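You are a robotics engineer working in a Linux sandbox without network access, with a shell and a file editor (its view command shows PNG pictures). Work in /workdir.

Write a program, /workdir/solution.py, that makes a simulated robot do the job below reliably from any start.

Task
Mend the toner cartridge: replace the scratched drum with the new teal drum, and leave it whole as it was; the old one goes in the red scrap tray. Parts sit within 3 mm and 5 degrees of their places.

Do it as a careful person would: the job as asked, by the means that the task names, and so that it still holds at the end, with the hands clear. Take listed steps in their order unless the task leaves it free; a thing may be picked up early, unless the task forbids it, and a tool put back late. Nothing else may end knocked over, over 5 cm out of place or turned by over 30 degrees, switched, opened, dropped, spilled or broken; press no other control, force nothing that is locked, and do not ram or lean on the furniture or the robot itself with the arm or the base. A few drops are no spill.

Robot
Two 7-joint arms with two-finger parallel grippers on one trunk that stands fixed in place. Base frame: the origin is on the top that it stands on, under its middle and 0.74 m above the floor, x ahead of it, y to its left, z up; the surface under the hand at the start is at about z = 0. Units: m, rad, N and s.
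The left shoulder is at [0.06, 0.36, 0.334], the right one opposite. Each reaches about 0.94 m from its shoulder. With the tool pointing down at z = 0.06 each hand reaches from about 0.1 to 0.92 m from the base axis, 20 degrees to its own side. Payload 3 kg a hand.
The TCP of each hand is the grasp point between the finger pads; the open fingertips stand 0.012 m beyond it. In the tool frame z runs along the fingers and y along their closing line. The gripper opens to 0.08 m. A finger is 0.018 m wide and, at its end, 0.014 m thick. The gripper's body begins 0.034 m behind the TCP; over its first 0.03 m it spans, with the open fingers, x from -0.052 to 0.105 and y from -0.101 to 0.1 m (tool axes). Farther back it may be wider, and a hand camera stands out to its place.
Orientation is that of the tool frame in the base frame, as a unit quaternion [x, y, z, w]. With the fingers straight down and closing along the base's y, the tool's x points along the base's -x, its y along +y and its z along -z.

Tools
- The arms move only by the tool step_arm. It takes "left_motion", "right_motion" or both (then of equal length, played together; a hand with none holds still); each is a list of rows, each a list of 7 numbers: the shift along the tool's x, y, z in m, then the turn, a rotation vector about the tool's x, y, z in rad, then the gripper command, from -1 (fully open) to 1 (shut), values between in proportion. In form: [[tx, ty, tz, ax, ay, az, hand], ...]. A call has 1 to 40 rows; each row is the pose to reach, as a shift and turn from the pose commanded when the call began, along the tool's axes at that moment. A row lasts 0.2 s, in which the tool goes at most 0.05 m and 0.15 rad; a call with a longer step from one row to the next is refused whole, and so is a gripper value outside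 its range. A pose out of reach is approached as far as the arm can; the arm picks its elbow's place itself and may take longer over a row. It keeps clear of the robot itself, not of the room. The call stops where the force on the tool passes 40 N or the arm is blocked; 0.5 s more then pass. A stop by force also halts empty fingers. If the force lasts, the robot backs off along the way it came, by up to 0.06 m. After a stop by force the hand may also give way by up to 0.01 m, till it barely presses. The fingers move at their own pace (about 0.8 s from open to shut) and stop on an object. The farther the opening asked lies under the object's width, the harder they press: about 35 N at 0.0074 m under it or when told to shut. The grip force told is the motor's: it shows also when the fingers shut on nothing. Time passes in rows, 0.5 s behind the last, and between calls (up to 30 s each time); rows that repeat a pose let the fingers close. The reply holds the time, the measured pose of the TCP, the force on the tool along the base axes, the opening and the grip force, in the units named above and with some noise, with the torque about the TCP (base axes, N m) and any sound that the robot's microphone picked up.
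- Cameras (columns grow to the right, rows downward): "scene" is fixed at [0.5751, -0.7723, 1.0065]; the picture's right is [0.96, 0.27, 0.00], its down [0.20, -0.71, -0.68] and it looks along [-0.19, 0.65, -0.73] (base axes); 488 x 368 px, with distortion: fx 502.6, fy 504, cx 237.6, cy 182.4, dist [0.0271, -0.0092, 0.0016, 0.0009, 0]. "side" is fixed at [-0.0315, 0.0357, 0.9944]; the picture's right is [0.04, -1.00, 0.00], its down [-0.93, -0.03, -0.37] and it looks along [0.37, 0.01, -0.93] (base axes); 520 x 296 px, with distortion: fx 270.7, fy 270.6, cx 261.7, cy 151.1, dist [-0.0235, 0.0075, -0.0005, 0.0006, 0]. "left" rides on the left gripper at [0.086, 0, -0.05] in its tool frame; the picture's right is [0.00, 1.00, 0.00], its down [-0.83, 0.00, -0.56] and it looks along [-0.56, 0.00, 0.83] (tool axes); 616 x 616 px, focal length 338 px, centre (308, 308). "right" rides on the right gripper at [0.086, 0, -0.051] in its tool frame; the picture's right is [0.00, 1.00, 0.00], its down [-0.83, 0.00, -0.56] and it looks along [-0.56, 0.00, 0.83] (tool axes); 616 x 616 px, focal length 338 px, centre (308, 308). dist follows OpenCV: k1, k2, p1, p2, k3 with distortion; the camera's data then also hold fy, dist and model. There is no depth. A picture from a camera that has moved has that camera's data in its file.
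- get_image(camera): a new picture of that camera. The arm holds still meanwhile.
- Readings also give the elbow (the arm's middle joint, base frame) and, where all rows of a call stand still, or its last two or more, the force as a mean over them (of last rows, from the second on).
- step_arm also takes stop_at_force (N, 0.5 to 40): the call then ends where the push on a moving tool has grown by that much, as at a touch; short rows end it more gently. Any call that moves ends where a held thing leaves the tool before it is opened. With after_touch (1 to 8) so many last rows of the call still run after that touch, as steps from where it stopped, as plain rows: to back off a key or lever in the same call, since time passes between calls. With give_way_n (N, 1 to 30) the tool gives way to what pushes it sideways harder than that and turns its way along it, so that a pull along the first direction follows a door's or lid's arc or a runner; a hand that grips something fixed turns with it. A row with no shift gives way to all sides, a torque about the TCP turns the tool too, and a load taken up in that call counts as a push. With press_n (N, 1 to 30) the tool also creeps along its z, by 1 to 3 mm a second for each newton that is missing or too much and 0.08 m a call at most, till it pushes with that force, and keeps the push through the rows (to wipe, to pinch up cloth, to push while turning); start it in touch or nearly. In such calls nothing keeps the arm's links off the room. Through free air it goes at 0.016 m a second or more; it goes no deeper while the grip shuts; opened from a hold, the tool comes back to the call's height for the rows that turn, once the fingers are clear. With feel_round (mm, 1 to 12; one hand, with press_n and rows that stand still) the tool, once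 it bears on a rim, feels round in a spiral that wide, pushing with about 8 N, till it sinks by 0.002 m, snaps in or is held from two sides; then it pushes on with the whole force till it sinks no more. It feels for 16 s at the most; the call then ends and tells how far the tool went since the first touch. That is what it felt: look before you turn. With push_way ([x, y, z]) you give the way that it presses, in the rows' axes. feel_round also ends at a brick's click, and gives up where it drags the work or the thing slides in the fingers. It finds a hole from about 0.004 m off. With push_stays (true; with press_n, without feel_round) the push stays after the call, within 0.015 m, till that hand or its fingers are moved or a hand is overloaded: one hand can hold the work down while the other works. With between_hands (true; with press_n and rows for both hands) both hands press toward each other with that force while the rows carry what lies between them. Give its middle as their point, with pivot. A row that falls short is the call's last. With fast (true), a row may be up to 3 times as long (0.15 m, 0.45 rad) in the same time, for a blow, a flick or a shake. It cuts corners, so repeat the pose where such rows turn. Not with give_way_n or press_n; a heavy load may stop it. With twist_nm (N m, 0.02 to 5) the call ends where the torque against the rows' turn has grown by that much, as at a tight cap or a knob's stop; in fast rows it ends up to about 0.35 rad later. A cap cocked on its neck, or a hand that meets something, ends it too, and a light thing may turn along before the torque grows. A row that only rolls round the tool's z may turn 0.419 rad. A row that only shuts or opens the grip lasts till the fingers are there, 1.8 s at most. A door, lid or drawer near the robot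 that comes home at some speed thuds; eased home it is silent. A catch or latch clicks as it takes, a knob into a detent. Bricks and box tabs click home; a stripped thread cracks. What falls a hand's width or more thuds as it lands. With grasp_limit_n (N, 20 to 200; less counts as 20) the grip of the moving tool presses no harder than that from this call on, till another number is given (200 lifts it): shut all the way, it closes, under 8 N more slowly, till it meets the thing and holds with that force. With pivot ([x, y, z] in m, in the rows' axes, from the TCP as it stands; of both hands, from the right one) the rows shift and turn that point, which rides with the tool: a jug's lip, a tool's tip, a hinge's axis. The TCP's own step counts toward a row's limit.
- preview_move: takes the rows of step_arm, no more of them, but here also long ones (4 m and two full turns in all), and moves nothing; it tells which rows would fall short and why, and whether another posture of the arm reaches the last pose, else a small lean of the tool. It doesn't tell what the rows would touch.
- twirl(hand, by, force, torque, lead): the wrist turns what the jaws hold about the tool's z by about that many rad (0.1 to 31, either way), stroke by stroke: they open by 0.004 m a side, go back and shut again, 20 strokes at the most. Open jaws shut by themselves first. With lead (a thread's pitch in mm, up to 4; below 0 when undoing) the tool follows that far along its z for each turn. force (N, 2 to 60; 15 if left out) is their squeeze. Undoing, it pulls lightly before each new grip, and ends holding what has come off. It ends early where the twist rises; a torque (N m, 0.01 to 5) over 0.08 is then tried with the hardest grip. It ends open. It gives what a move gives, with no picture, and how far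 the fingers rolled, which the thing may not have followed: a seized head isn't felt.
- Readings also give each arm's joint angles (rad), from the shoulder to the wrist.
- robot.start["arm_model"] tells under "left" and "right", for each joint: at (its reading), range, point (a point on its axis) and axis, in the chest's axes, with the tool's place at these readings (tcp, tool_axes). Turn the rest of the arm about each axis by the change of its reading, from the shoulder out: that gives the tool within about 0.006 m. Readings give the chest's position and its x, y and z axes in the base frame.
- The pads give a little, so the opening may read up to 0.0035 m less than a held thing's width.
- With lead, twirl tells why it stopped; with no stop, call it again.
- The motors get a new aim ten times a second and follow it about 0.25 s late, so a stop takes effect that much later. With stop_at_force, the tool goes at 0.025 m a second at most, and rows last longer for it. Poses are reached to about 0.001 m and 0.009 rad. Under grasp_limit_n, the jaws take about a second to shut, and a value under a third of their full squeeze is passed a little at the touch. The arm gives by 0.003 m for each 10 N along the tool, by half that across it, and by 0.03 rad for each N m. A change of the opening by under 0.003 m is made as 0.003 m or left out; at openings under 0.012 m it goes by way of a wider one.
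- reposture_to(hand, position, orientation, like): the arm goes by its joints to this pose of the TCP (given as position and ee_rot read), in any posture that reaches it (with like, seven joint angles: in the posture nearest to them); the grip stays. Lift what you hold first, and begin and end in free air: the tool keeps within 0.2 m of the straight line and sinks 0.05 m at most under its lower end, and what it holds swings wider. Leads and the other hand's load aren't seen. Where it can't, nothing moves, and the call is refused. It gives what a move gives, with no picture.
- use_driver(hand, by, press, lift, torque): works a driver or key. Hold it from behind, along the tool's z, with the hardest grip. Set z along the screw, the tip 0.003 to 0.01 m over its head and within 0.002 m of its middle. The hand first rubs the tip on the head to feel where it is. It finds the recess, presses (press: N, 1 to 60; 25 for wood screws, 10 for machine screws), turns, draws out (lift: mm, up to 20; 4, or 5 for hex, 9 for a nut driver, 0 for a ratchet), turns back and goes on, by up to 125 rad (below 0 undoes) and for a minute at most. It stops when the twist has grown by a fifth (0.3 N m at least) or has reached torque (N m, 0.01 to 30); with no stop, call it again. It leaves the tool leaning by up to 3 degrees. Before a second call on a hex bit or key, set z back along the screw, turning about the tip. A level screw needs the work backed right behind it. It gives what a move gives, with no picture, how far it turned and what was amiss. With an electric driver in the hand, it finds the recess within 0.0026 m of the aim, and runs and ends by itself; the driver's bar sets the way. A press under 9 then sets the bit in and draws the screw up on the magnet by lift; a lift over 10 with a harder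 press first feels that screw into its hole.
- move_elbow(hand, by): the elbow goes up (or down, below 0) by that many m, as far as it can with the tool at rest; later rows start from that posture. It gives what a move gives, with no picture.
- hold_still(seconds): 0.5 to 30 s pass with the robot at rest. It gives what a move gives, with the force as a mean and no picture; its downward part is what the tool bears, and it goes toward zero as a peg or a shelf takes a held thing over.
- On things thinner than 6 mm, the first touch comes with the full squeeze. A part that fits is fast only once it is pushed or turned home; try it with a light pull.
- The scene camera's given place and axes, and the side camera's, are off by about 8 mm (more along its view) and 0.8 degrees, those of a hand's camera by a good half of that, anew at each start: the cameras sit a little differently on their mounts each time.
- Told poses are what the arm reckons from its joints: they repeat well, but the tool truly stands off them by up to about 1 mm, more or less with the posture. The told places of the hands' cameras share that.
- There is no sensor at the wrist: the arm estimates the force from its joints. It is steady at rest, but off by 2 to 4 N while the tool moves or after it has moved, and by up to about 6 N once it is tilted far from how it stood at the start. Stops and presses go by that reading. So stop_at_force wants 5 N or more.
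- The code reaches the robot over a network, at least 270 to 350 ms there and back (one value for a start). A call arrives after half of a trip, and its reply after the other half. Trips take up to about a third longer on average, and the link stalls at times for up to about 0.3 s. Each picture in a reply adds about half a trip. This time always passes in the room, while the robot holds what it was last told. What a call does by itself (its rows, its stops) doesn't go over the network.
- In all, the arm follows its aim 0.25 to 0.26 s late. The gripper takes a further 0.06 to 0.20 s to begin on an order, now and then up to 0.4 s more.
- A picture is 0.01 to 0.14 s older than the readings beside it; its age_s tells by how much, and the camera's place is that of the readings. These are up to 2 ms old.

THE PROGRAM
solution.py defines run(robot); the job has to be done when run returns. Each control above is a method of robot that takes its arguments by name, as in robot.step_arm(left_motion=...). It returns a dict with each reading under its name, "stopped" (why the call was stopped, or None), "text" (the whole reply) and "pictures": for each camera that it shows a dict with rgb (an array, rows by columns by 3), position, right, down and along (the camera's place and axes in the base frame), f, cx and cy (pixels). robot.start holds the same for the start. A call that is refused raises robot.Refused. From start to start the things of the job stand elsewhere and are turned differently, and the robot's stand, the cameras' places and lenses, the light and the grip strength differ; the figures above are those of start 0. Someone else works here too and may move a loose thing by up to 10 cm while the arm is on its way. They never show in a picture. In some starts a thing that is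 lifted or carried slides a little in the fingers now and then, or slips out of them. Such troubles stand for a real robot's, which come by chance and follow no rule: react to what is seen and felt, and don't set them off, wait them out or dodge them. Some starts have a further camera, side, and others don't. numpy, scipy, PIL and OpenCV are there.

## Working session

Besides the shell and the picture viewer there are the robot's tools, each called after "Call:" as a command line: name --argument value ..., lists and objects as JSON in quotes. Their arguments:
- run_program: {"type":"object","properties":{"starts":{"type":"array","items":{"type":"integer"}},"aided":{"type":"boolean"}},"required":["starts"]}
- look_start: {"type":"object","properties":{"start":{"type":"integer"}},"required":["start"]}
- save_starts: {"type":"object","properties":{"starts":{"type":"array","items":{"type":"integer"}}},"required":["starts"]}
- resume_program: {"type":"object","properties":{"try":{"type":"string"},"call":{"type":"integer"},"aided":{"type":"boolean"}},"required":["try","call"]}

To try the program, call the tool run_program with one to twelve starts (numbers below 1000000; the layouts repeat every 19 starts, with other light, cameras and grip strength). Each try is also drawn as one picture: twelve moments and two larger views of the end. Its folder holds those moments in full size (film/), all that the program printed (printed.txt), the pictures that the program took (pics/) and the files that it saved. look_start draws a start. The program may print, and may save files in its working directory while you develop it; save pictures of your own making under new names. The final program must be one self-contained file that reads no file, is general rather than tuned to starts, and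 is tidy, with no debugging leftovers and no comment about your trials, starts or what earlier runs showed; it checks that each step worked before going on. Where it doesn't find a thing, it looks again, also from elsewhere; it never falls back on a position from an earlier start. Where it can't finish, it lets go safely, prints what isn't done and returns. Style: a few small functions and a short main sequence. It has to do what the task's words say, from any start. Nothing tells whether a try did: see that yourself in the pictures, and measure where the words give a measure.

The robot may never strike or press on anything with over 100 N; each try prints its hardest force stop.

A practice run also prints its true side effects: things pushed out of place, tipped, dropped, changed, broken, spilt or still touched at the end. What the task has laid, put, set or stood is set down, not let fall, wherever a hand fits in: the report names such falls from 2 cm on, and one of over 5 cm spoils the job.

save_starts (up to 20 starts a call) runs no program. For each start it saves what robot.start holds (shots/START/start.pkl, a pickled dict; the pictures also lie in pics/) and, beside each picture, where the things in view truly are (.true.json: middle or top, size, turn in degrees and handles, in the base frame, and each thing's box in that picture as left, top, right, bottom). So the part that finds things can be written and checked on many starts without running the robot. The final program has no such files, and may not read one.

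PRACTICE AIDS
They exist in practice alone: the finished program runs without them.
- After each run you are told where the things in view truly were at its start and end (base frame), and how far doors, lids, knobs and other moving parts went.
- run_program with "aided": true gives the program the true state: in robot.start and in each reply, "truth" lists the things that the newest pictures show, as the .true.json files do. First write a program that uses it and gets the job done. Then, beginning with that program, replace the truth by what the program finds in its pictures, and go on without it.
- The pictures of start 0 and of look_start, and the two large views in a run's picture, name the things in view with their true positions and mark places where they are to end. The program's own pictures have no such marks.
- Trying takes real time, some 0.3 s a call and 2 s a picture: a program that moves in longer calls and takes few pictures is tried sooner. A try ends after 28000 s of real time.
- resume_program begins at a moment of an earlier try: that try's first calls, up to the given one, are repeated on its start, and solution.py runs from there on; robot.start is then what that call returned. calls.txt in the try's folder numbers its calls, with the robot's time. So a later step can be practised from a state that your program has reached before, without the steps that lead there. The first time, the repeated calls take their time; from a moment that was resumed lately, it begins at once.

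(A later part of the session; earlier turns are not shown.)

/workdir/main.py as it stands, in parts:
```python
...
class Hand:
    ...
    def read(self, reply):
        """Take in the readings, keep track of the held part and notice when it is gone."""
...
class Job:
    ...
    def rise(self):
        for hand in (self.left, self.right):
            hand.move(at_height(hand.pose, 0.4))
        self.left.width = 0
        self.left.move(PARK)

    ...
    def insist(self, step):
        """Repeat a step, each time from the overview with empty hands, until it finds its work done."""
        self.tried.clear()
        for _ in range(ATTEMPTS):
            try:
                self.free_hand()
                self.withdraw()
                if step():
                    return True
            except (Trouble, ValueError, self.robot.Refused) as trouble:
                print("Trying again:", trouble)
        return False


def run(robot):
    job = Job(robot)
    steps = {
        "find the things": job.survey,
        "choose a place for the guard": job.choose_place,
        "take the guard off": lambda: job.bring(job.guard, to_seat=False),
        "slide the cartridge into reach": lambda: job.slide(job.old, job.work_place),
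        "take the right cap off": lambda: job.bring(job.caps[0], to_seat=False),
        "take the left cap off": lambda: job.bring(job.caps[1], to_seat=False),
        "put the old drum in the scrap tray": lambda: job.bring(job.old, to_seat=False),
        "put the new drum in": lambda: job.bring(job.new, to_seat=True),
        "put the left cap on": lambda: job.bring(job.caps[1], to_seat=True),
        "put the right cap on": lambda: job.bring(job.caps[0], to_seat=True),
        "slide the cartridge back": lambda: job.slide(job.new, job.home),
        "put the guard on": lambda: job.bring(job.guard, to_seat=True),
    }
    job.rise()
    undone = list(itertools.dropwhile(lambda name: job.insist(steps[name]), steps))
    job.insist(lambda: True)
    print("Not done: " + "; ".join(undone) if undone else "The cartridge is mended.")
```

Call:
run_program --starts '[210,215,229,211,214,219,207]' --aided true

```text
start 210: the program ran to its end; ended at 590 s after 322 calls; force stops 0; side effects: none; picture: runs/046_start210/film.png
truly, at the start (base frame, m): new teal drum middle [0.242, 0.133, 0.026], turned -96.0 degrees; bearing cap middle [0.098, 0.223, 0.046], turned -90.0 degrees; bearing cap middle [0.098, -0.043, 0.046], turned -90.0 degrees; drum guard middle [0.107, 0.09, 0.057], turned -90.0 degrees; scratched drum middle [0.098, 0.09, 0.034], turned -90.0 degrees; tray top [0.338, 0.09, 0.004], turned -90.0 degrees; cartridge leaflet middle [0.511, 0.127, 0.133], turned -87.0 degrees; red scrap tray middle [0.338, 0.09, 0.015], turned -90.0 degrees
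truly, at the end (base frame, m): new teal drum middle [0.099, 0.089, 0.034], turned -90.0 degrees; bearing cap middle [0.099, 0.222, 0.046], turned -90.0 degrees; bearing cap middle [0.098, -0.044, 0.046], turned -90.0 degrees; drum guard middle [0.108, 0.088, 0.057], turned -90.0 degrees; scratched drum middle [0.335, 0.089, 0.017], turned -90.0 degrees; tray top [0.338, 0.09, 0.004], turned -90.0 degrees; red scrap tray middle [0.338, 0.09, 0.015], turned -90.0 degrees; drum cradle middle [0.243, 0.133, 0.012], turned -96.0 degrees; refilled toner cartridge middle [0.127, 0.088, 0.025], turned -90.0 degrees; cartridge leaflet middle [0.511, 0.127, 0.133], turned -87.0 degrees; six key cap middle [0.234, -0.158, 0.014], turned -90.0 degrees; zero key cap middle [0.192, -0.15, 0.014], turned -90.0 degrees; back key cap middle [0.15, -0.158, 0.014], turned -90.0 degrees; lock key cap middle [0.234, -0.2, 0.014], turned -90.0 degrees; minus key cap middle [0.192, -0.2, 0.014], turned -90.0 degrees; key drying rack middle [0.196, -0.2, 0.007], turned -90.0 degrees
vision 21 cartridge [ 1.7 -0.8 -3.  -0.1]
vision 69 guard [ 2.5 -2.   0.4 -0.6]
vision 152 cap [ 1.5 -2.7 -0.3 -0.6]
vision 217 cartridge [ 1.4 -2.7 -0.1 -0.5]
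vision 223 cap [ 1.6 -2.9 -0.3 -0.4]
vision 304 guard [ 2.3 -1.6  2.1 -0.6]
The cartridge is mended.

start 215: the program ran to its end; ended at 578 s after 326 calls; force stops 0; side effects: none; picture: runs/046_start215/film.png
truly, at the start (base frame, m): new teal drum middle [0.23, 0.029, 0.026], turned -93.0 degrees; bearing cap middle [0.098, 0.223, 0.046], turned -90.0 degrees; bearing cap middle [0.098, -0.043, 0.046], turned -90.0 degrees; drum guard middle [0.107, 0.09, 0.057], turned -90.0 degrees; scratched drum middle [0.098, 0.09, 0.034], turned -90.0 degrees; tray top [0.338, 0.09, 0.004], turned -90.0 degrees; cartridge leaflet middle [0.521, 0.088, 0.133], turned -88.0 degrees; red scrap tray middle [0.338, 0.09, 0.015], turned -90.0 degrees
truly, at the end (base frame, m): new teal drum middle [0.097, 0.091, 0.034], turned -91.0 degrees; bearing cap middle [0.098, 0.223, 0.046], turned -91.0 degrees; bearing cap middle [0.095, -0.043, 0.046], turned -90.0 degrees; drum guard middle [0.106, 0.09, 0.057], turned -91.0 degrees; scratched drum middle [0.333, 0.089, 0.017], turned -90.0 degrees; tray top [0.338, 0.09, 0.004], turned -90.0 degrees; red scrap tray middle [0.338, 0.09, 0.015], turned -90.0 degrees; drum cradle middle [0.229, 0.029, 0.012], turned -93.0 degrees; refilled toner cartridge middle [0.125, 0.089, 0.025], turned -91.0 degrees; cartridge leaflet middle [0.521, 0.088, 0.133], turned -88.0 degrees; six key cap middle [0.234, -0.158, 0.014], turned -90.0 degrees; zero key cap middle [0.192, -0.15, 0.014], turned -90.0 degrees; back key cap middle [0.15, -0.158, 0.014], turned -90.0 degrees; lock key cap middle [0.234, -0.2, 0.014], turned -90.0 degrees; minus key cap middle [0.192, -0.2, 0.014], turned -90.0 degrees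; key drying rack middle [0.196, -0.2, 0.007], turned -90.0 degrees
The cartridge is mended.

start 229: the program ran to its end; ended at 545 s after 313 calls; force stops 0; side effects: none; picture: runs/046_start229/film.png
truly, at the start (base frame, m): new teal drum middle [0.242, 0.133, 0.026], turned -96.0 degrees; bearing cap middle [0.098, 0.223, 0.046], turned -90.0 degrees; bearing cap middle [0.098, -0.043, 0.046], turned -90.0 degrees; drum guard middle [0.107, 0.09, 0.057], turned -90.0 degrees; scratched drum middle [0.098, 0.09, 0.034], turned -90.0 degrees; tray top [0.338, 0.09, 0.004], turned -90.0 degrees; cartridge leaflet middle [0.511, 0.127, 0.133], turned -87.0 degrees; red scrap tray middle [0.338, 0.09, 0.015], turned -90.0 degrees; drum cradle middle [0.242, 0.133, 0.012], turned -96.0 degrees; key chart middle [0.429, -0.36, 0.133], turned -90.0 degrees; six key cap middle [0.234, -0.158, 0.014], turned -90.0 degrees
truly, at the end (base frame, m): new teal drum middle [0.095, 0.09, 0.034], turned -90.0 degrees; bearing cap middle [0.096, 0.222, 0.046], turned -90.0 degrees; bearing cap middle [0.095, -0.044, 0.046], turned -90.0 degrees; drum guard middle [0.104, 0.089, 0.057], turned -90.0 degrees; scratched drum middle [0.332, 0.089, 0.017], turned -90.0 degrees; tray top [0.338, 0.09, 0.004], turned -90.0 degrees; red scrap tray middle [0.338, 0.09, 0.015], turned -90.0 degrees; drum cradle middle [0.241, 0.133, 0.012], turned -96.0 degrees; refilled toner cartridge middle [0.124, 0.089, 0.025], turned -90.0 degrees; cartridge leaflet middle [0.511, 0.127, 0.133], turned -87.0 degrees; six key cap middle [0.234, -0.158, 0.014], turned -90.0 degrees; zero key cap middle [0.192, -0.15, 0.014], turned -90.0 degrees; back key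 cap middle [0.15, -0.158, 0.014], turned -90.0 degrees; lock key cap middle [0.234, -0.2, 0.014], turned -90.0 degrees; minus key cap middle [0.192, -0.2, 0.014], turned -90.0 degrees; key drying rack middle [0.196, -0.2, 0.007], turned -90.0 degrees
The cartridge is mended.

start 211: the program ran to its end; ended at 464 s after 270 calls; force stops 0; side effects: none; picture: runs/046_start211/film.png
truly, at the start (base frame, m): new teal drum middle [0.323, 0.107, 0.026], turned -90.0 degrees; bearing cap middle [0.198, 0.223, 0.046], turned -90.0 degrees; bearing cap middle [0.198, -0.043, 0.046], turned -90.0 degrees; drum guard middle [0.207, 0.09, 0.057], turned -90.0 degrees; scratched drum middle [0.198, 0.09, 0.034], turned -90.0 degrees; tray top [0.438, 0.09, 0.004], turned -90.0 degrees; cartridge leaflet middle [0.61, 0.09, 0.133], turned -90.0 degrees; red scrap tray middle [0.438, 0.09, 0.015], turned -90.0 degrees; key chart middle [0.529, -0.36, 0.133], turned -90.0 degrees; six key cap middle [0.334, -0.158, 0.014], turned -90.0 degrees; lock key cap middle [0.334, -0.2, 0.014], turned -90.0 degrees; zero key cap middle [0.292, -0.15, 0.014], turned -90.0 degrees; point key cap middle [0.334, -0.242, 0.014], turned -90.0 degrees; drum cradle middle [0.323, 0.107, 0.012], turned -90.0 degrees; minus key cap middle [0.292, -0.2, 0.014], turned -90.0 degrees; key drying rack middle [0.296, -0.2, 0.007], turned -90.0 degrees
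truly, at the end (base frame, m): new teal drum middle [0.196, 0.091, 0.034], turned -90.0 degrees; bearing cap middle [0.196, 0.224, 0.046], turned -90.0 degrees; bearing cap middle [0.196, -0.042, 0.046], turned -90.0 degrees; drum guard middle [0.205, 0.091, 0.057], turned -90.0 degrees; scratched drum middle [0.434, 0.09, 0.017], turned -90.0 degrees; tray top [0.438, 0.09, 0.004], turned -90.0 degrees; refilled toner cartridge middle [0.225, 0.091, 0.025], turned -90.0 degrees; drum cradle middle [0.323, 0.107, 0.012], turned -90.0 degrees; red scrap tray middle [0.438, 0.09, 0.015], turned -90.0 degrees; zero key cap middle [0.292, -0.15, 0.014], turned -90.0 degrees; back key cap middle [0.25, -0.158, 0.014], turned -90.0 degrees; six key cap middle [0.334, -0.158, 0.014], turned -90.0 degrees; cartridge leaflet middle [0.61, 0.09, 0.133], turned -90.0 degrees; minus key cap middle [0.292, -0.2, 0.014], turned -90.0 degrees; eight key cap middle [0.25, -0.2, 0.014], turned -90.0 degrees; lock key cap middle [0.334, -0.2, 0.014], turned -90.0 degrees
The cartridge is mended.

start 214: the program ran to its end; ended at 533 s after 302 calls; force stops 0; side effects: none; picture: runs/046_start214/film.png
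truly, at the start (base frame, m): new teal drum middle [0.277, 0.048, 0.026], turned -90.0 degrees; bearing cap middle [0.148, 0.223, 0.046], turned -90.0 degrees; bearing cap middle [0.148, -0.043, 0.046], turned -90.0 degrees; drum guard middle [0.157, 0.09, 0.057], turned -90.0 degrees; scratched drum middle [0.148, 0.09, 0.034], turned -90.0 degrees; tray top [0.388, 0.09, 0.004], turned -90.0 degrees; cartridge leaflet middle [0.555, 0.131, 0.133], turned -87.0 degrees; red scrap tray middle [0.388, 0.09, 0.015], turned -90.0 degrees; drum cradle middle [0.277, 0.048, 0.012], turned -90.0 degrees; six key cap middle [0.284, -0.158, 0.014], turned -90.0 degrees; lock key cap middle [0.284, -0.2, 0.014], turned -90.0 degrees; zero key cap middle [0.242, -0.15, 0.014], turned -90.0 degrees; refilled toner cartridge middle [0.177, 0.09, 0.025], turned -90.0 degrees; key chart middle [0.479, -0.36, 0.133], turned -90.0 degrees; point key cap middle [0.284, -0.242, 0.014], turned -90.0 degrees; minus key cap middle [0.242, -0.2, 0.014], turned -90.0 degrees
truly, at the end (base frame, m): new teal drum middle [0.147, 0.09, 0.034], turned -90.0 degrees; bearing cap middle [0.148, 0.222, 0.046], turned -91.0 degrees; bearing cap middle [0.145, -0.044, 0.046], turned -90.0 degrees; drum guard middle [0.155, 0.089, 0.057], turned -91.0 degrees; scratched drum middle [0.383, 0.089, 0.017], turned -90.0 degrees; tray top [0.388, 0.09, 0.004], turned -90.0 degrees; refilled toner cartridge middle [0.175, 0.088, 0.025], turned -91.0 degrees; drum cradle middle [0.277, 0.047, 0.012], turned -90.0 degrees; red scrap tray middle [0.388, 0.09, 0.015], turned -90.0 degrees; cartridge leaflet middle [0.555, 0.131, 0.133], turned -87.0 degrees; zero key cap middle [0.242, -0.15, 0.014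], turned -90.0 degrees; six key cap middle [0.284, -0.158, 0.014], turned -90.0 degrees; back key cap middle [0.2, -0.158, 0.014], turned -90.0 degrees; lock key cap middle [0.284, -0.2, 0.014], turned -90.0 degrees; minus key cap middle [0.242, -0.2, 0.014], turned -90.0 degrees; eight key cap middle [0.2, -0.2, 0.014], turned -90.0 degrees
The cartridge is mended.

start 219: the program ran to its end; ended at 565 s after 321 calls; force stops 0; side effects: none; picture: runs/046_start219/film.png
truly, at the start (base frame, m): new teal drum middle [0.335, 0.1, 0.026], turned -96.0 degrees; bearing cap middle [0.198, 0.273, 0.046], turned -90.0 degrees; bearing cap middle [0.198, 0.007, 0.046], turned -90.0 degrees; drum guard middle [0.207, 0.14, 0.057], turned -90.0 degrees; scratched drum middle [0.198, 0.14, 0.034], turned -90.0 degrees; tray top [0.438, 0.14, 0.004], turned -90.0 degrees; cartridge leaflet middle [0.624, 0.143, 0.133], turned -89.0 degrees; red scrap tray middle [0.438, 0.14, 0.015], turned -90.0 degrees; drum cradle middle [0.335, 0.1, 0.012], turned -96.0 degrees; six key cap middle [0.334, -0.108, 0.014], turned -90.0 degrees
truly, at the end (base frame, m): new teal drum middle [0.197, 0.14, 0.034], turned -90.0 degrees; bearing cap middle [0.198, 0.272, 0.046], turned -90.0 degrees; bearing cap middle [0.196, 0.006, 0.046], turned -90.0 degrees; drum guard middle [0.206, 0.139, 0.057], turned -90.0 degrees; scratched drum middle [0.433, 0.139, 0.017], turned -90.0 degrees; tray top [0.438, 0.14, 0.004], turned -90.0 degrees; refilled toner cartridge middle [0.226, 0.139, 0.025], turned -90.0 degrees; drum cradle middle [0.335, 0.1, 0.012], turned -96.0 degrees; zero key cap middle [0.292, -0.1, 0.014], turned -90.0 degrees; red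 scrap tray middle [0.438, 0.14, 0.015], turned -90.0 degrees; back key cap middle [0.25, -0.108, 0.014], turned -90.0 degrees; six key cap middle [0.334, -0.108, 0.014], turned -90.0 degrees; minus key cap middle [0.292, -0.15, 0.014], turned -90.0 degrees; eight key cap middle [0.25, -0.15, 0.014], turned -90.0 degrees; lock key cap middle [0.334, -0.15, 0.014], turned -90.0 degrees; key drying rack middle [0.296, -0.15, 0.007], turned -90.0 degrees
Trying again: the new drum slipped out of the fingers
The cartridge is mended.

start 207: the program ran to its end; ended at 566 s after 330 calls; force stops 0; side effects: none; picture: runs/046_start207/film.png
truly, at the start (base frame, m): new teal drum middle [0.347, 0.127, 0.026], turned -89.0 degrees; bearing cap middle [0.198, 0.273, 0.046], turned -90.0 degrees; bearing cap middle [0.198, 0.007, 0.046], turned -90.0 degrees; drum guard middle [0.207, 0.14, 0.057], turned -90.0 degrees; scratched drum middle [0.198, 0.14, 0.034], turned -90.0 degrees; tray top [0.438, 0.14, 0.004], turned -90.0 degrees; cartridge leaflet middle [0.6, 0.177, 0.133], turned -88.0 degrees; red scrap tray middle [0.438, 0.14, 0.015], turned -90.0 degrees; drum cradle middle [0.347, 0.127, 0.012], turned -89.0 degrees; six key cap middle [0.334, -0.108, 0.014], turned -90.0 degrees; key chart middle [0.529, -0.31, 0.133], turned -90.0 degrees
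truly, at the end (base frame, m): new teal drum middle [0.194, 0.136, 0.034], turned -90.0 degrees; bearing cap middle [0.194, 0.269, 0.046], turned -90.0 degrees; bearing cap middle [0.194, 0.003, 0.046], turned -89.0 degrees; drum guard middle [0.203, 0.136, 0.057], turned -90.0 degrees; scratched drum middle [0.432, 0.138, 0.017], turned -90.0 degrees; tray top [0.438, 0.14, 0.004], turned -90.0 degrees; refilled toner cartridge middle [0.222, 0.136, 0.025], turned -90.0 degrees; drum cradle middle [0.346, 0.126, 0.012], turned -89.0 degrees; zero key cap middle [0.292, -0.1, 0.014], turned -90.0 degrees; red scrap tray middle [0.438, 0.14, 0.015], turned -90.0 degrees; back key cap middle [0.25, -0.108, 0.014], turned -90.0 degrees; six key cap middle [0.334, -0.108, 0.014], turned -90.0 degrees; minus key cap middle [0.292, -0.15, 0.014], turned -90.0 degrees; eight key cap middle [0.25, -0.15, 0.014], turned -90.0 degrees; lock key cap middle [0.334, -0.15, 0.014], turned -90.0 degrees; key drying rack middle [0.296, -0.15, 0.007], turned -90.0 degrees
Trying again: the fingers missed the guard
vision 302 guard [-0.2 -0.8  3.  -0.1]
The cartridge is mended.
```

```bash
cd /workdir && for r in 210 215 229; do echo == $r; python3 lg.py runs/046_start$r | grep "slide>grasp>jaws\|slide>move\|bring>grasp>jaws\|set_dow>feel\|pull_of>feel L" | cut -c1-120; done
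```

```text
== 210
51 76s bring>grasp>jaws R [107.2  87.9  66.4] e[-0.1 -0.1 -0.1] o13.5 F[-1  0 -1]  C[ 99. 223.  46.] -90/0 C[ 99. -43.  
54 86s bring>pull_of>feel L [164.1 200.8  80.6] e[ 1.2  0.9 -1.3] o0.0 F[0 0 1] 
55 89s bring>pull_of>feel L [163.1 199.6  67.3] e[ 0.2 -0.3 11.4] o0.0 F[ 0 -1  1] STOP in row 12 
61 110s bring>set_dow>feel R [285.6 380.2  23.8] e[0.5 0.3 5.8] o13.5 F[-2  1  1] STOP in row 16  G[285. 382.  15.] -45/
83 154s slide>grasp>jaws R [ 98.3 112.7  39.1] e[-0.2  0.   0.2] o22.4 F[0 2 0]  O[99. 90. 34.] -90/15
84 158s slide>move R [98.  53.4 39. ] e[ 0.2  0.5 -0.1] o22.4 F[-1  3 -1]  C[ 98. 164.  46.] -90/0 C[  99. -102.   46.] 
104 189s bring>grasp>jaws R [  99.  -105.6   57.2] e[-0.1  0.1  0.1] o25.1 F[ 0  1 -1]  C[ 98. 164.  46.] -89/0 C[ 101. 
107 199s bring>pull_of>feel L [156.2  64.9  81.8] e[ 0.7 -0.2 -0.8] o0.0 F[ 2 -1  2] 
108 203s bring>pull_of>feel L [155.8  64.6  66.3] e[ 0.3 -0.5  9.7] o0.0 F[1 0 0] STOP in row 13 
114 219s bring>set_dow>feel R [159.4 -72.3  69.9] e[-0.4  0.2  6.1] o25.1 F[ 0 -1  2] STOP in row 15  C[161. -68.  59.] 
134 251s bring>grasp>jaws R [ 98.6 165.6  57.1] e[ 0.1 -0.1  0.1] o25.1 F[ 0  1 -1]  C[ 99. 164.  46.] -89/0 O[100.  31.
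137 262s bring>pull_of>feel L [158.7  -0.4  80.8] e[ 0.2 -0.6 -0.2] o0.0 F[1 1 0] 
138 266s bring>pull_of>feel L [158.3   0.8  67.3] e[-0.2  0.6 12.3] o0.0 F[0 0 0] STOP in row 12 
144 283s bring>set_dow>feel R [160.1 133.9  69.6] e[0.4 0.6 5.9] o25.1 F[0 2 1] STOP in row 15  C[160. 133.  59.] -89/0
169 320s bring>grasp>jaws R [99.6 53.7 39.7] e[ 0.1  0.2 -0.2] o22.4 F[0 1 0]  O[100.  31.  34.] -90/15
173 330s bring>set_dow>feel R [334.  112.4  22.1] e[0.4 0.2 6.3] o22.4 F[-1  1 -1] STOP in row 15  O[334.  89.  17.] -90
201 368s bring>grasp>jaws R [247.8 180.7  32.1] e[0.2 0.  0.3] o22.7 F[ 0  2 -2]  N[243. 133.  26.] -96/0 K[243. 133.  1
205 377s bring>push_ho>set_dow>feel R [98.9 79.6 39.8] e[-0.7 -0.   6.6] o22.7 F[0 1 0] STOP in row 15  N[100.  31.  34.
233 416s bring>grasp>jaws R [161.  132.7  70.2] e[0.  0.  0.1] o25.1 F[-1  1  0]  C[162. 133.  59.] -89/0
237 426s bring>push_ho>set_dow>feel R [ 99.  165.8  57.2] e[ 0.2  0.7 15.7] o25.1 F[-1  2 -2] heard: snap STOP in row 22
255 452s bring>grasp>jaws R [161.6 -72.   69.8] e[0. 0. 0.] o25.1 F[-1  1  0]  C[162. -67.  59.] -89/0
259 461s bring>push_ho>set_dow>feel R [ 101.4 -104.4   60.5] e[ 0.8  0.7 19.4] o25.1 F[-1  3 -2] STOP in row 13  C[ 104.
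262 467s bring>push_ho>set_dow>feel R [ 101.2 -102.5   60.4] e[ 0.6  0.6 19.3] o25.1 F[ 0  2 -1] STOP in row 12  C[ 99. 
265 474s bring>push_ho>set_dow>feel R [ 101.4 -106.3   60.4] e[ 0.7  0.8 19.3] o25.1 F[-1  1  1] STOP in row 13  C[ 103.
268 480s bring>push_ho>set_dow>feel R [  98.8 -105.    59. ] e[ 0.7  0.1 17.9] o25.1 F[ 0  1 -1] STOP in row 14  N[100. 
271 487s bring>push_ho>set_dow>feel R [ 104.  -103.8   59.5] e[ 0.9  1.3 18.4] o25.1 F[-2 -1 11] STOP in row 14  C[ 106.
274 494s bring>push_ho>set_dow>feel R [  98.9 -102.1   55.7] e[ 0.8  1.  14.6] o25.1 F[-1 -1  4] heard: snap STOP in row
289 519s slide>grasp>jaws R [99.5 56.2 39.2] e[ 0.  -0.1  0.1] o22.4 F[-2  1 -1] 
290 522s slide>move R [ 97.8 112.7  39. ] e[ 0.   0.1 -0.2] o22.4 F[ 0  0 -1]  N[98. 89. 34.] -90/15 C[ 99. 221.  46.] -
314 568s bring>grasp>jaws R [286.6 380.7  27.8] e[0.9 0.1 0.2] o13.2 F[ 0  2 -1]  G[285. 383.  15.] -45/0
318 581s bring>push_ho>set_dow>feel R [108.4  87.1  71.4] e[-0.1  0.3 19.7] o13.2 F[0 0 0] heard: snap STOP in row 17  N
== 215
67 87s bring>grasp>jaws R [107.1  89.4  67.1] e[0.2 0.  0.1] o13.5 F[ 1 -1  2]  C[ 97. -43.  46.] -90/0 G[106.  90.  57.
70 97s bring>pull_of>feel L [163.7 201.8  80.6] e[ 1.2  0.1 -1.3] o0.0 F[1 2 0] 
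71 100s bring>pull_of>feel L [163.1 201.   67.2] e[ 0.6 -0.7 11.3] o0.0 F[0 3 0] STOP in row 12 
77 120s bring>set_dow>feel R [270.6 359.5  25.1] e[0.7 0.  6.4] o13.5 F[ 0 -3  0] STOP in row 16  G[270. 361.  15.] -105
99 162s slide>grasp>jaws R [ 97.2 115.   39.5] e[0.  0.1 0. ] o22.6 F[ 1 -2  1]  C[ 96. 223.  46.] -90/0 O[96. 90. 34.] 
100 166s slide>move R [97.8 55.4 39.3] e[ 0.1  0.3 -0.2] o22.6 F[0 2 1]  C[ 97. 164.  46.] -90/0 C[  97. -102.   46.] -9
120 198s bring>grasp>jaws R [  96.4 -105.4   56.7] e[-0.1  0.1  0. ] o25.2 F[ 0 -2  3]  C[  96. -102.   46.] -90/0 B[125
123 208s bring>pull_of>feel L [154.4  65.5  81.4] e[ 0.8 -1.  -1.2] o0.0 F[ 0  2 -1] 
124 212s bring>pull_of>feel L [154.1  66.6  66.2] e[0.5 0.1 9.6] o0.0 F[0 1 0] STOP in row 14 
130 229s bring>set_dow>feel R [157.6 -72.5  69.3] e[-0.  -0.1  6. ] o25.2 F[ 1 -1  4] STOP in row 14  C[158. -69.  59.] 
150 262s bring>grasp>jaws R [ 96.7 167.2  56.6] e[ 0.   0.1 -0.1] o25.2 F[ 1 -1  1]  C[ 96. 164.  46.] -90/0 O[96. 30. 3
153 273s bring>pull_of>feel L [154.7   1.8  81.3] e[0.2 0.8 0.3] o0.0 F[ 2  2 -1] 
154 277s bring>pull_of>feel L [154.6   0.8  66.7] e[ 0.1 -0.2 11.7] o0.0 F[0 0 0] STOP in row 12 
160 294s bring>set_dow>feel R [158.1 134.1  69.2] e[0.3 0.2 6. ] o25.2 F[ 0 -1  3] STOP in row 15  C[157. 131.  59.] -90
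185 331s bring>grasp>jaws R [96.2 56.6 39.4] e[0.1 0.  0. ] o22.6 F[ 1 -2  2] 
189 343s bring>set_dow>feel R [333.7 115.4  22.4] e[0.2 0.5 7.8] o22.6 F[ 1 -2  3] STOP in row 14  O[333.  89.  17.] -90
219 382s bring>grasp>jaws R [231.2  54.   31.5] e[0.  0.  0.2] o22.8 F[ 0 -2  2]  N[229.  29.  26.] -93/0 K[229.  29.  1
223 393s bring>push_ho>set_dow>feel R [95.9 56.9 39.4] e[0.3 0.7 6.7] o22.8 F[ 0 -2  2] STOP in row 16  N[96. 32. 34.] -
251 436s bring>grasp>jaws R [159.2 133.2  70.5] e[-0.1 -0.1  0.1] o25.2 F[ 1 -3  1]  C[159. 130.  59.] -90/0
255 446s bring>push_ho>set_dow>feel R [ 98.2 168.4  57.8] e[ 0.5  0.8 16.5] o25.2 F[ 0 -2  2] heard: snap STOP in row 21
274 475s bring>grasp>jaws R [159.9 -72.1  69.9] e[-0.1 -0.2 -0.2] o25.2 F[ 0 -2  2]  C[159. -69.  59.] -90/0
278 485s bring>push_ho>set_dow>feel R [  94.8 -104.5   57.6] e[ 0.1 -0.1 16.4] o25.2 F[ 1 -1 -2] heard: snap STOP in row
293 510s slide>grasp>jaws R [96.1 56.6 39.2] e[-0.5 -0.1 -0.2] o22.6 F[ 0 -3  1]  N[95. 32. 34.] -90/15 C[ 96. 164.  46.
294 514s slide>move R [ 97.5 115.5  39.1] e[-0.6  0.4 -0.1] o22.6 F[ 1 -4  1]  N[97. 90. 34.] -90/15 C[ 97. 222.  46.] -
318 556s bring>grasp>jaws R [270.3 359.7  26.1] e[-0.1  0.  -0.3] o13.5 F[ 0 -2  2]  G[269. 361.  15.] -105/0
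322 569s bring>push_ho>set_dow>feel R [106.2  89.2  68.5] e[-0.4 -0.1 17.8] o13.5 F[-1 -2  2] heard: snap STOP in row 19
== 229
56 80s bring>grasp>jaws R [106.1  89.8  68.3] e[0.3 0.  0.1] o13.6 F[ 1 -2  3]  C[ 97. 223.  46.] -90/0 C[ 97. -43.  46.
59 91s bring>pull_of>feel L [160.1 201.8  82.7] e[-0.9  0.4  0.8] o0.0 F[ 2 -2  2] 
60 94s bring>pull_of>feel L [160.9 201.   67.7] e[-0.1 -0.4 11.8] o0.0 F[ 0 -2  3] STOP in row 12  O[96. 90. 34.] -90/15
66 113s bring>set_dow>feel R [289.8 421.4  26.3] e[-0.2  1.1  6.4] o13.6 F[ 0 -4  4] STOP in row 16  G[290. 422.  15.] -
88 149s slide>grasp>jaws R [ 95.4 114.4  39.6] e[ 0.  -0.1  0. ] o22.4 F[ 1  0 -1]  C[ 95. 223.  46.] -90/0 C[ 95. -43. 
89 152s slide>move R [96.3 69.4 39.5] e[ 0.   0.1 -0.1] o22.4 F[0 1 1]  C[ 96. 179.  46.] -90/0 C[ 97. -87.  46.] -90/0 
109 184s bring>grasp>jaws R [ 94.9 -89.2  56.6] e[0.  0.2 0. ] o25.2 F[4 1 2]  C[ 96. 180.  46.] -90/0 C[ 95. -86.  46.]
112 194s bring>pull_of>feel L [151.5  80.7  82.1] e[-0.2 -0.6 -0.5] o0.0 F[ 2 -1  2]  C[ 95. -86.  46.] -90/0
113 198s bring>pull_of>feel L [152.7  81.4  66.6] e[ 1.   0.1 10. ] o0.0 F[ 0 -2  3] STOP in row 14  C[ 95. -87.  46.] -
119 214s bring>set_dow>feel R [155.9 -56.3  69.3] e[-0.3 -0.3  6.1] o25.2 F[2 0 0] STOP in row 15  C[156. -54.  59.] -90
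139 245s bring>grasp>jaws R [ 94.8 182.2  56.8] e[ 0.4 -0.1  0.2] o25.2 F[1 0 1]  C[ 95. 179.  46.] -90/0 C[156. -53.  5
142 256s bring>pull_of>feel L [152.6  15.8  81.2] e[0.3 0.1 0.2] o0.0 F[2 0 2] 
143 259s bring>pull_of>feel L [152.7  15.4  68.2] e[ 0.4 -0.3 13.2] o0.0 F[ 0 -1  2] STOP in row 12  O[95. 45. 34.] -90/
149 276s bring>set_dow>feel R [155.2 149.2  69.6] e[-0.2  0.2  6.2] o25.2 F[2 0 2] STOP in row 15  C[155. 146.  59.] -90
174 312s bring>grasp>jaws R [93.8 70.7 39.4] e[-0.1  0.   0. ] o22.4 F[ 2 -1 -1]  C[154. 146.  59.] -89/0 C[155. -53.  5
178 323s bring>set_dow>feel R [332.2 115.3  22. ] e[0.1 1.  6.8] o22.4 F[2 0 1] STOP in row 15  O[332.  90.  17.] -90/15
206 361s bring>grasp>jaws R [245.8 181.9  31.7] e[0.1 0.  0.4] o22.8 F[ 2 -2  1]  N[241. 133.  27.] -96/0 K[241. 133.  1
210 371s bring>push_ho>set_dow>feel R [93.2 96.2 39.2] e[1.2 0.5 6.2] o22.8 F[ 2 -1  1] STOP in row 15  N[94. 47. 34.] -
238 411s bring>grasp>jaws R [154.3 148.3  69.7] e[0.1 0.  0.2] o25.2 F[ 1 -2 -1]  C[154. 146.  59.] -90/0
242 421s bring>push_ho>set_dow>feel R [ 93.3 182.3  56.9] e[ 0.9  0.3 15.7] o25.2 F[2 1 0] heard: snap STOP in row 23  C
260 448s bring>grasp>jaws R [154.1 -56.2  69.9] e[-0.1  0.   0. ] o25.2 F[ 0 -1  0]  C[154. -52.  59.] -90/0
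264 457s bring>push_ho>set_dow>feel R [ 93.3 -88.8  57.5] e[ 0.4  0.5 16.3] o25.2 F[ 1 -1 -3] heard: snap STOP in row 14
279 481s slide>grasp>jaws R [91.5 71.5 40.2] e[0.1 0.1 0.3] o22.8 F[ 1 -1  1]  N[92. 47. 34.] -90/4 C[ 91. 181.  46.] -9
280 484s slide>move R [ 96.4 113.9  40.3] e[0.1 0.  0.1] o22.8 F[0 0 1]  N[97. 90. 34.] -90/5 C[ 97. 222.  46.] -90/0 C[
305 525s bring>grasp>jaws R [289.  421.   27.2] e[0.2 0.1 0.4] o13.6 F[ 2 -1  0]  G[289. 422.  15.] -90/0
309 537s bring>push_ho>set_dow>feel R [104.2  88.2  69. ] e[ 0.2 -0.1 17.5] o13.6 F[0 0 1] heard: snap STOP in row 19  N
```

```bash
cd /workdir && python3 lg.py runs/046_start207 270 330 | cut -c1-200; python3 slips.py 046
```

```text
270 467s slide>move R [196.5 140.1  39.2] e[-0.3  0.1 -0.2] o22.5 F[ 0 -2  0]  N[196. 140.  34.] -90/15 C[195. 272.  46.] -90/0 C[196.   6.  46.] -89/0 B[224. 139.  25.] -90/0
271 469s slide>release>jaws R [196.4 140.2  39. ] e[-0.1  0.1 -0.2] o31.5 F[ 1 -2  0] 
272 471s slide>release>move R [196.6 140.   79.7] e[ 0.3 -0.2  0.7] o31.5 F[-2  1 -3] 
273 473s withdra>travel>move R [280.4  80.8 299.6] e[ 0.4  0.8 -0.4] o31.5 F[-2  0 -2] 
274 474s withdra>repostu R [279.6  80.2 299.6]  o31.5 F[-1  1 -4] 
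279 482s withdra>travel>move R [279.8  80.5 299.9] e[-0.2  0.5 -0.1] o80.0 F[ 0  4 -5] 
280 483s withdra>repostu R [279.9  80.5 299.9]  o80.0 F[ 0  4 -5] 
289 bring>grasp>holds>reaches OK
290 bring>grasp>holds>reaches OK
291 496s bring>grasp>hover>travel>move R [103.  108.8  58.1] e[-0.7 -1.2 -0.2] o34.9 F[-2  0  0]  G[127.  63.  15.] -90/0
292 498s bring>grasp>hover>move R [103.8 111.2  48.8] e[0.1 1.2 0.5] o34.9 F[-1  1 -1]  G[133.  52.  15.] -90/0
293 500s bring>grasp>feel R [103.8 110.   25.8] e[ 0.1  0.  -0.5] o34.9 F[-1  1 -1] 
294 502s bring>grasp>jaws R [103.9 109.9  25.9] e[ 0.1 -0.1  0.1] o0.0 F[-1  1 -2] 
295 504s bring>grasp>release>jaws R [103.9 109.9  25.9] e[0. 0. 0.] o34.9 F[-1  1 -2] 
296 506s bring>grasp>release>move R [103.6 109.5  65.5] e[-0.1 -0.6 -0.4] o34.9 F[-1  1 -2] 
297 508s withdra>travel>move R [280.8  79.9 300.2] e[ 0.8 -0.1  0.2] o34.9 F[-3  2 -2] 
298 510s withdra>repostu R [280.9  80.  300.2]  o34.9 F[-3  2 -2] 
311 bring>grasp>holds>reaches OK
312 bring>grasp>holds>reaches OK
313 528s bring>grasp>hover>travel>move R [132.   51.2  58.1] e[-0.7 -0.9 -0.7] o35.4 F[-2  0  0] 
314 530s bring>grasp>hover>move R [133.2  52.4  49.3] e[0.5 0.3 0.5] o35.4 F[-1  1  0] 
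315 532s bring>grasp>feel R [132.6  52.3  27. ] e[-0.1  0.2  0.2] o35.4 F[-1  1 -2] 
316 534s bring>grasp>jaws R [132.5  52.2  27.1] e[-0.1 -0.1  0.1] o13.5 F[-2  1  1]  G[132.  52.  15.] -90/0
317 536s bring>lift>move R [132.1  52.1  51.5] e[-0.4 -0.1 -0.6] o13.5 F[ 0  1 -5]  G[131.  52.  39.] -90/0
318 538s bring>push_ho>set_dow>hover>travel>move R [204.1 138.9  94.5] e[ 0.5  0.1 -0.8] o13.5 F[-3  0 -1]  G[203. 139.  82.] -90/0
319 540s bring>push_ho>set_dow>hover>move R [204.1 139.   86.2] e[0.5 0.2 0.9] o13.5 F[ 0  2 -3]  G[203. 139.  74.] -90/0
320 544s bring>push_ho>set_dow>feel R [203.5 139.7  72.5] e[-0.1  0.9 21.2] o13.5 F[-2  0 -1] STOP in row 17  G[202. 139.  60.] -90/1
321 545s bring>push_ho>set_dow>hover>travel>move R [203.  139.9  95.1] e[-0.6 -0.9 -0.2] o13.5 F[-1  1 -2]  G[202. 140.  83.] -90/0
322 547s bring>push_ho>set_dow>hover>move R [203.8 140.6  86. ] e[ 0.2 -0.2  0.7] o13.5 F[-3  0 -1]  G[203. 140.  73.] -90/0
323 551s bring>push_ho>set_dow>feel R [203.3 141.3  71. ] e[-0.3  0.5 19.7] o13.5 F[-1  2 -3] STOP in row 18  N[195. 140.  34.] -90/15 C[195.   6.  46.] -89/0 G[202. 141.  59.] -89/1
324 553s bring>push_ho>set_dow>hover>travel>move R [203.4 136.3  95.8] e[-0.2 -0.5  0.5] o13.5 F[-1  2 -2]  G[203. 136.  83.] -90/0 B[223. 139.  25.] -90/0
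325 554s bring>push_ho>set_dow>hover>move R [203.6 137.2  85.2] e[ 0.   0.4 -0.1] o13.5 F[ 0  0 -2]  G[203. 137.  73.] -89/1
326 559s bring>push_ho>set_dow>feel R [203.5 137.5  68.2] e[-0.1  0.7 16.9] o13.5 F[ 0  2 -3] heard: snap STOP in row 19  N[194. 136.  34.] -90/15 C[194. 270.  46.] -90/0 C[194.   4.  46.] -89/0 G[203
327 561s bring>release>jaws R [203.5 136.4  68.1] e[ 0.  -1.1 -0.1] o35.5 F[-1  0 -4]  C[194. 269.  46.] -90/0 C[194.   3.  46.] -89/0 G[203. 136.  57.] -90/0 B[222. 136.  25.] -90/0
328 562s bring>release>move R [204.1 136.3 108.3] e[0.8 0.1 0.2] o35.5 F[-1  0 -2] 
329 564s withdra>travel>move R [280.1  80.1 300. ] e[ 0.1  0.1 -0. ] o35.5 F[-1  1 -3] 
330 565s withdra>repostu R [280.2  80.1 300. ]  o35.5 F[-1  1 -3] 
046_start207 8 carries
046_start210 8 carries 
     slide g cap n260 t+10 down>hover>travel>move d[ 0.2 -2.5 -0.5] tilt3 
     slide guard n316 t+7 down>hover>travel>move d[1.8 0.6 2.4] tilt1
046_start211 8 carries 
     slide  drum n150 t+5 down>hover>travel>move d[-0.4 -0.6  4.7] tilt15
046_start214 8 carries
046_start215 8 carries
046_start219 9 carries 
     DROP  drum n198 t+2 bring>lift>move at[335. 100.  27.] -96/10
046_start229 8 carries
```

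```bash
cd /workdir && python3 - <<'E'
s=open('main.py').read()
def rep(a,b):
    global s
    assert s.count(a)==1,(s.count(a),a)
    s=s.replace(a,b)
rep("except (Trouble, ValueError, self.robot.Refused) as trouble:","except (Trouble, ValueError, cv2.error, self.robot.Refused) as trouble:")
rep("    job.rise()\n","    with suppress(Trouble):\n        job.rise()\n")
open('main.py','w').write(s)
E
cp main.py main_v7.py; (cat main.py dev.py; echo "_FALLBACK=False") > solution.py; python3 -c "print([(s,s%19) for s in range(304,328)])"
```

```text
[(304, 0), (305, 1), (306, 2), (307, 3), (308, 4), (309, 5), (310, 6), (311, 7), (312, 8), (313, 9), (314, 10), (315, 11), (316, 12), (317, 13), (318, 14), (319, 15), (320, 16), (321, 17), (322, 18), (323, 0), (324, 1), (325, 2), (326, 3), (327, 4)]
```

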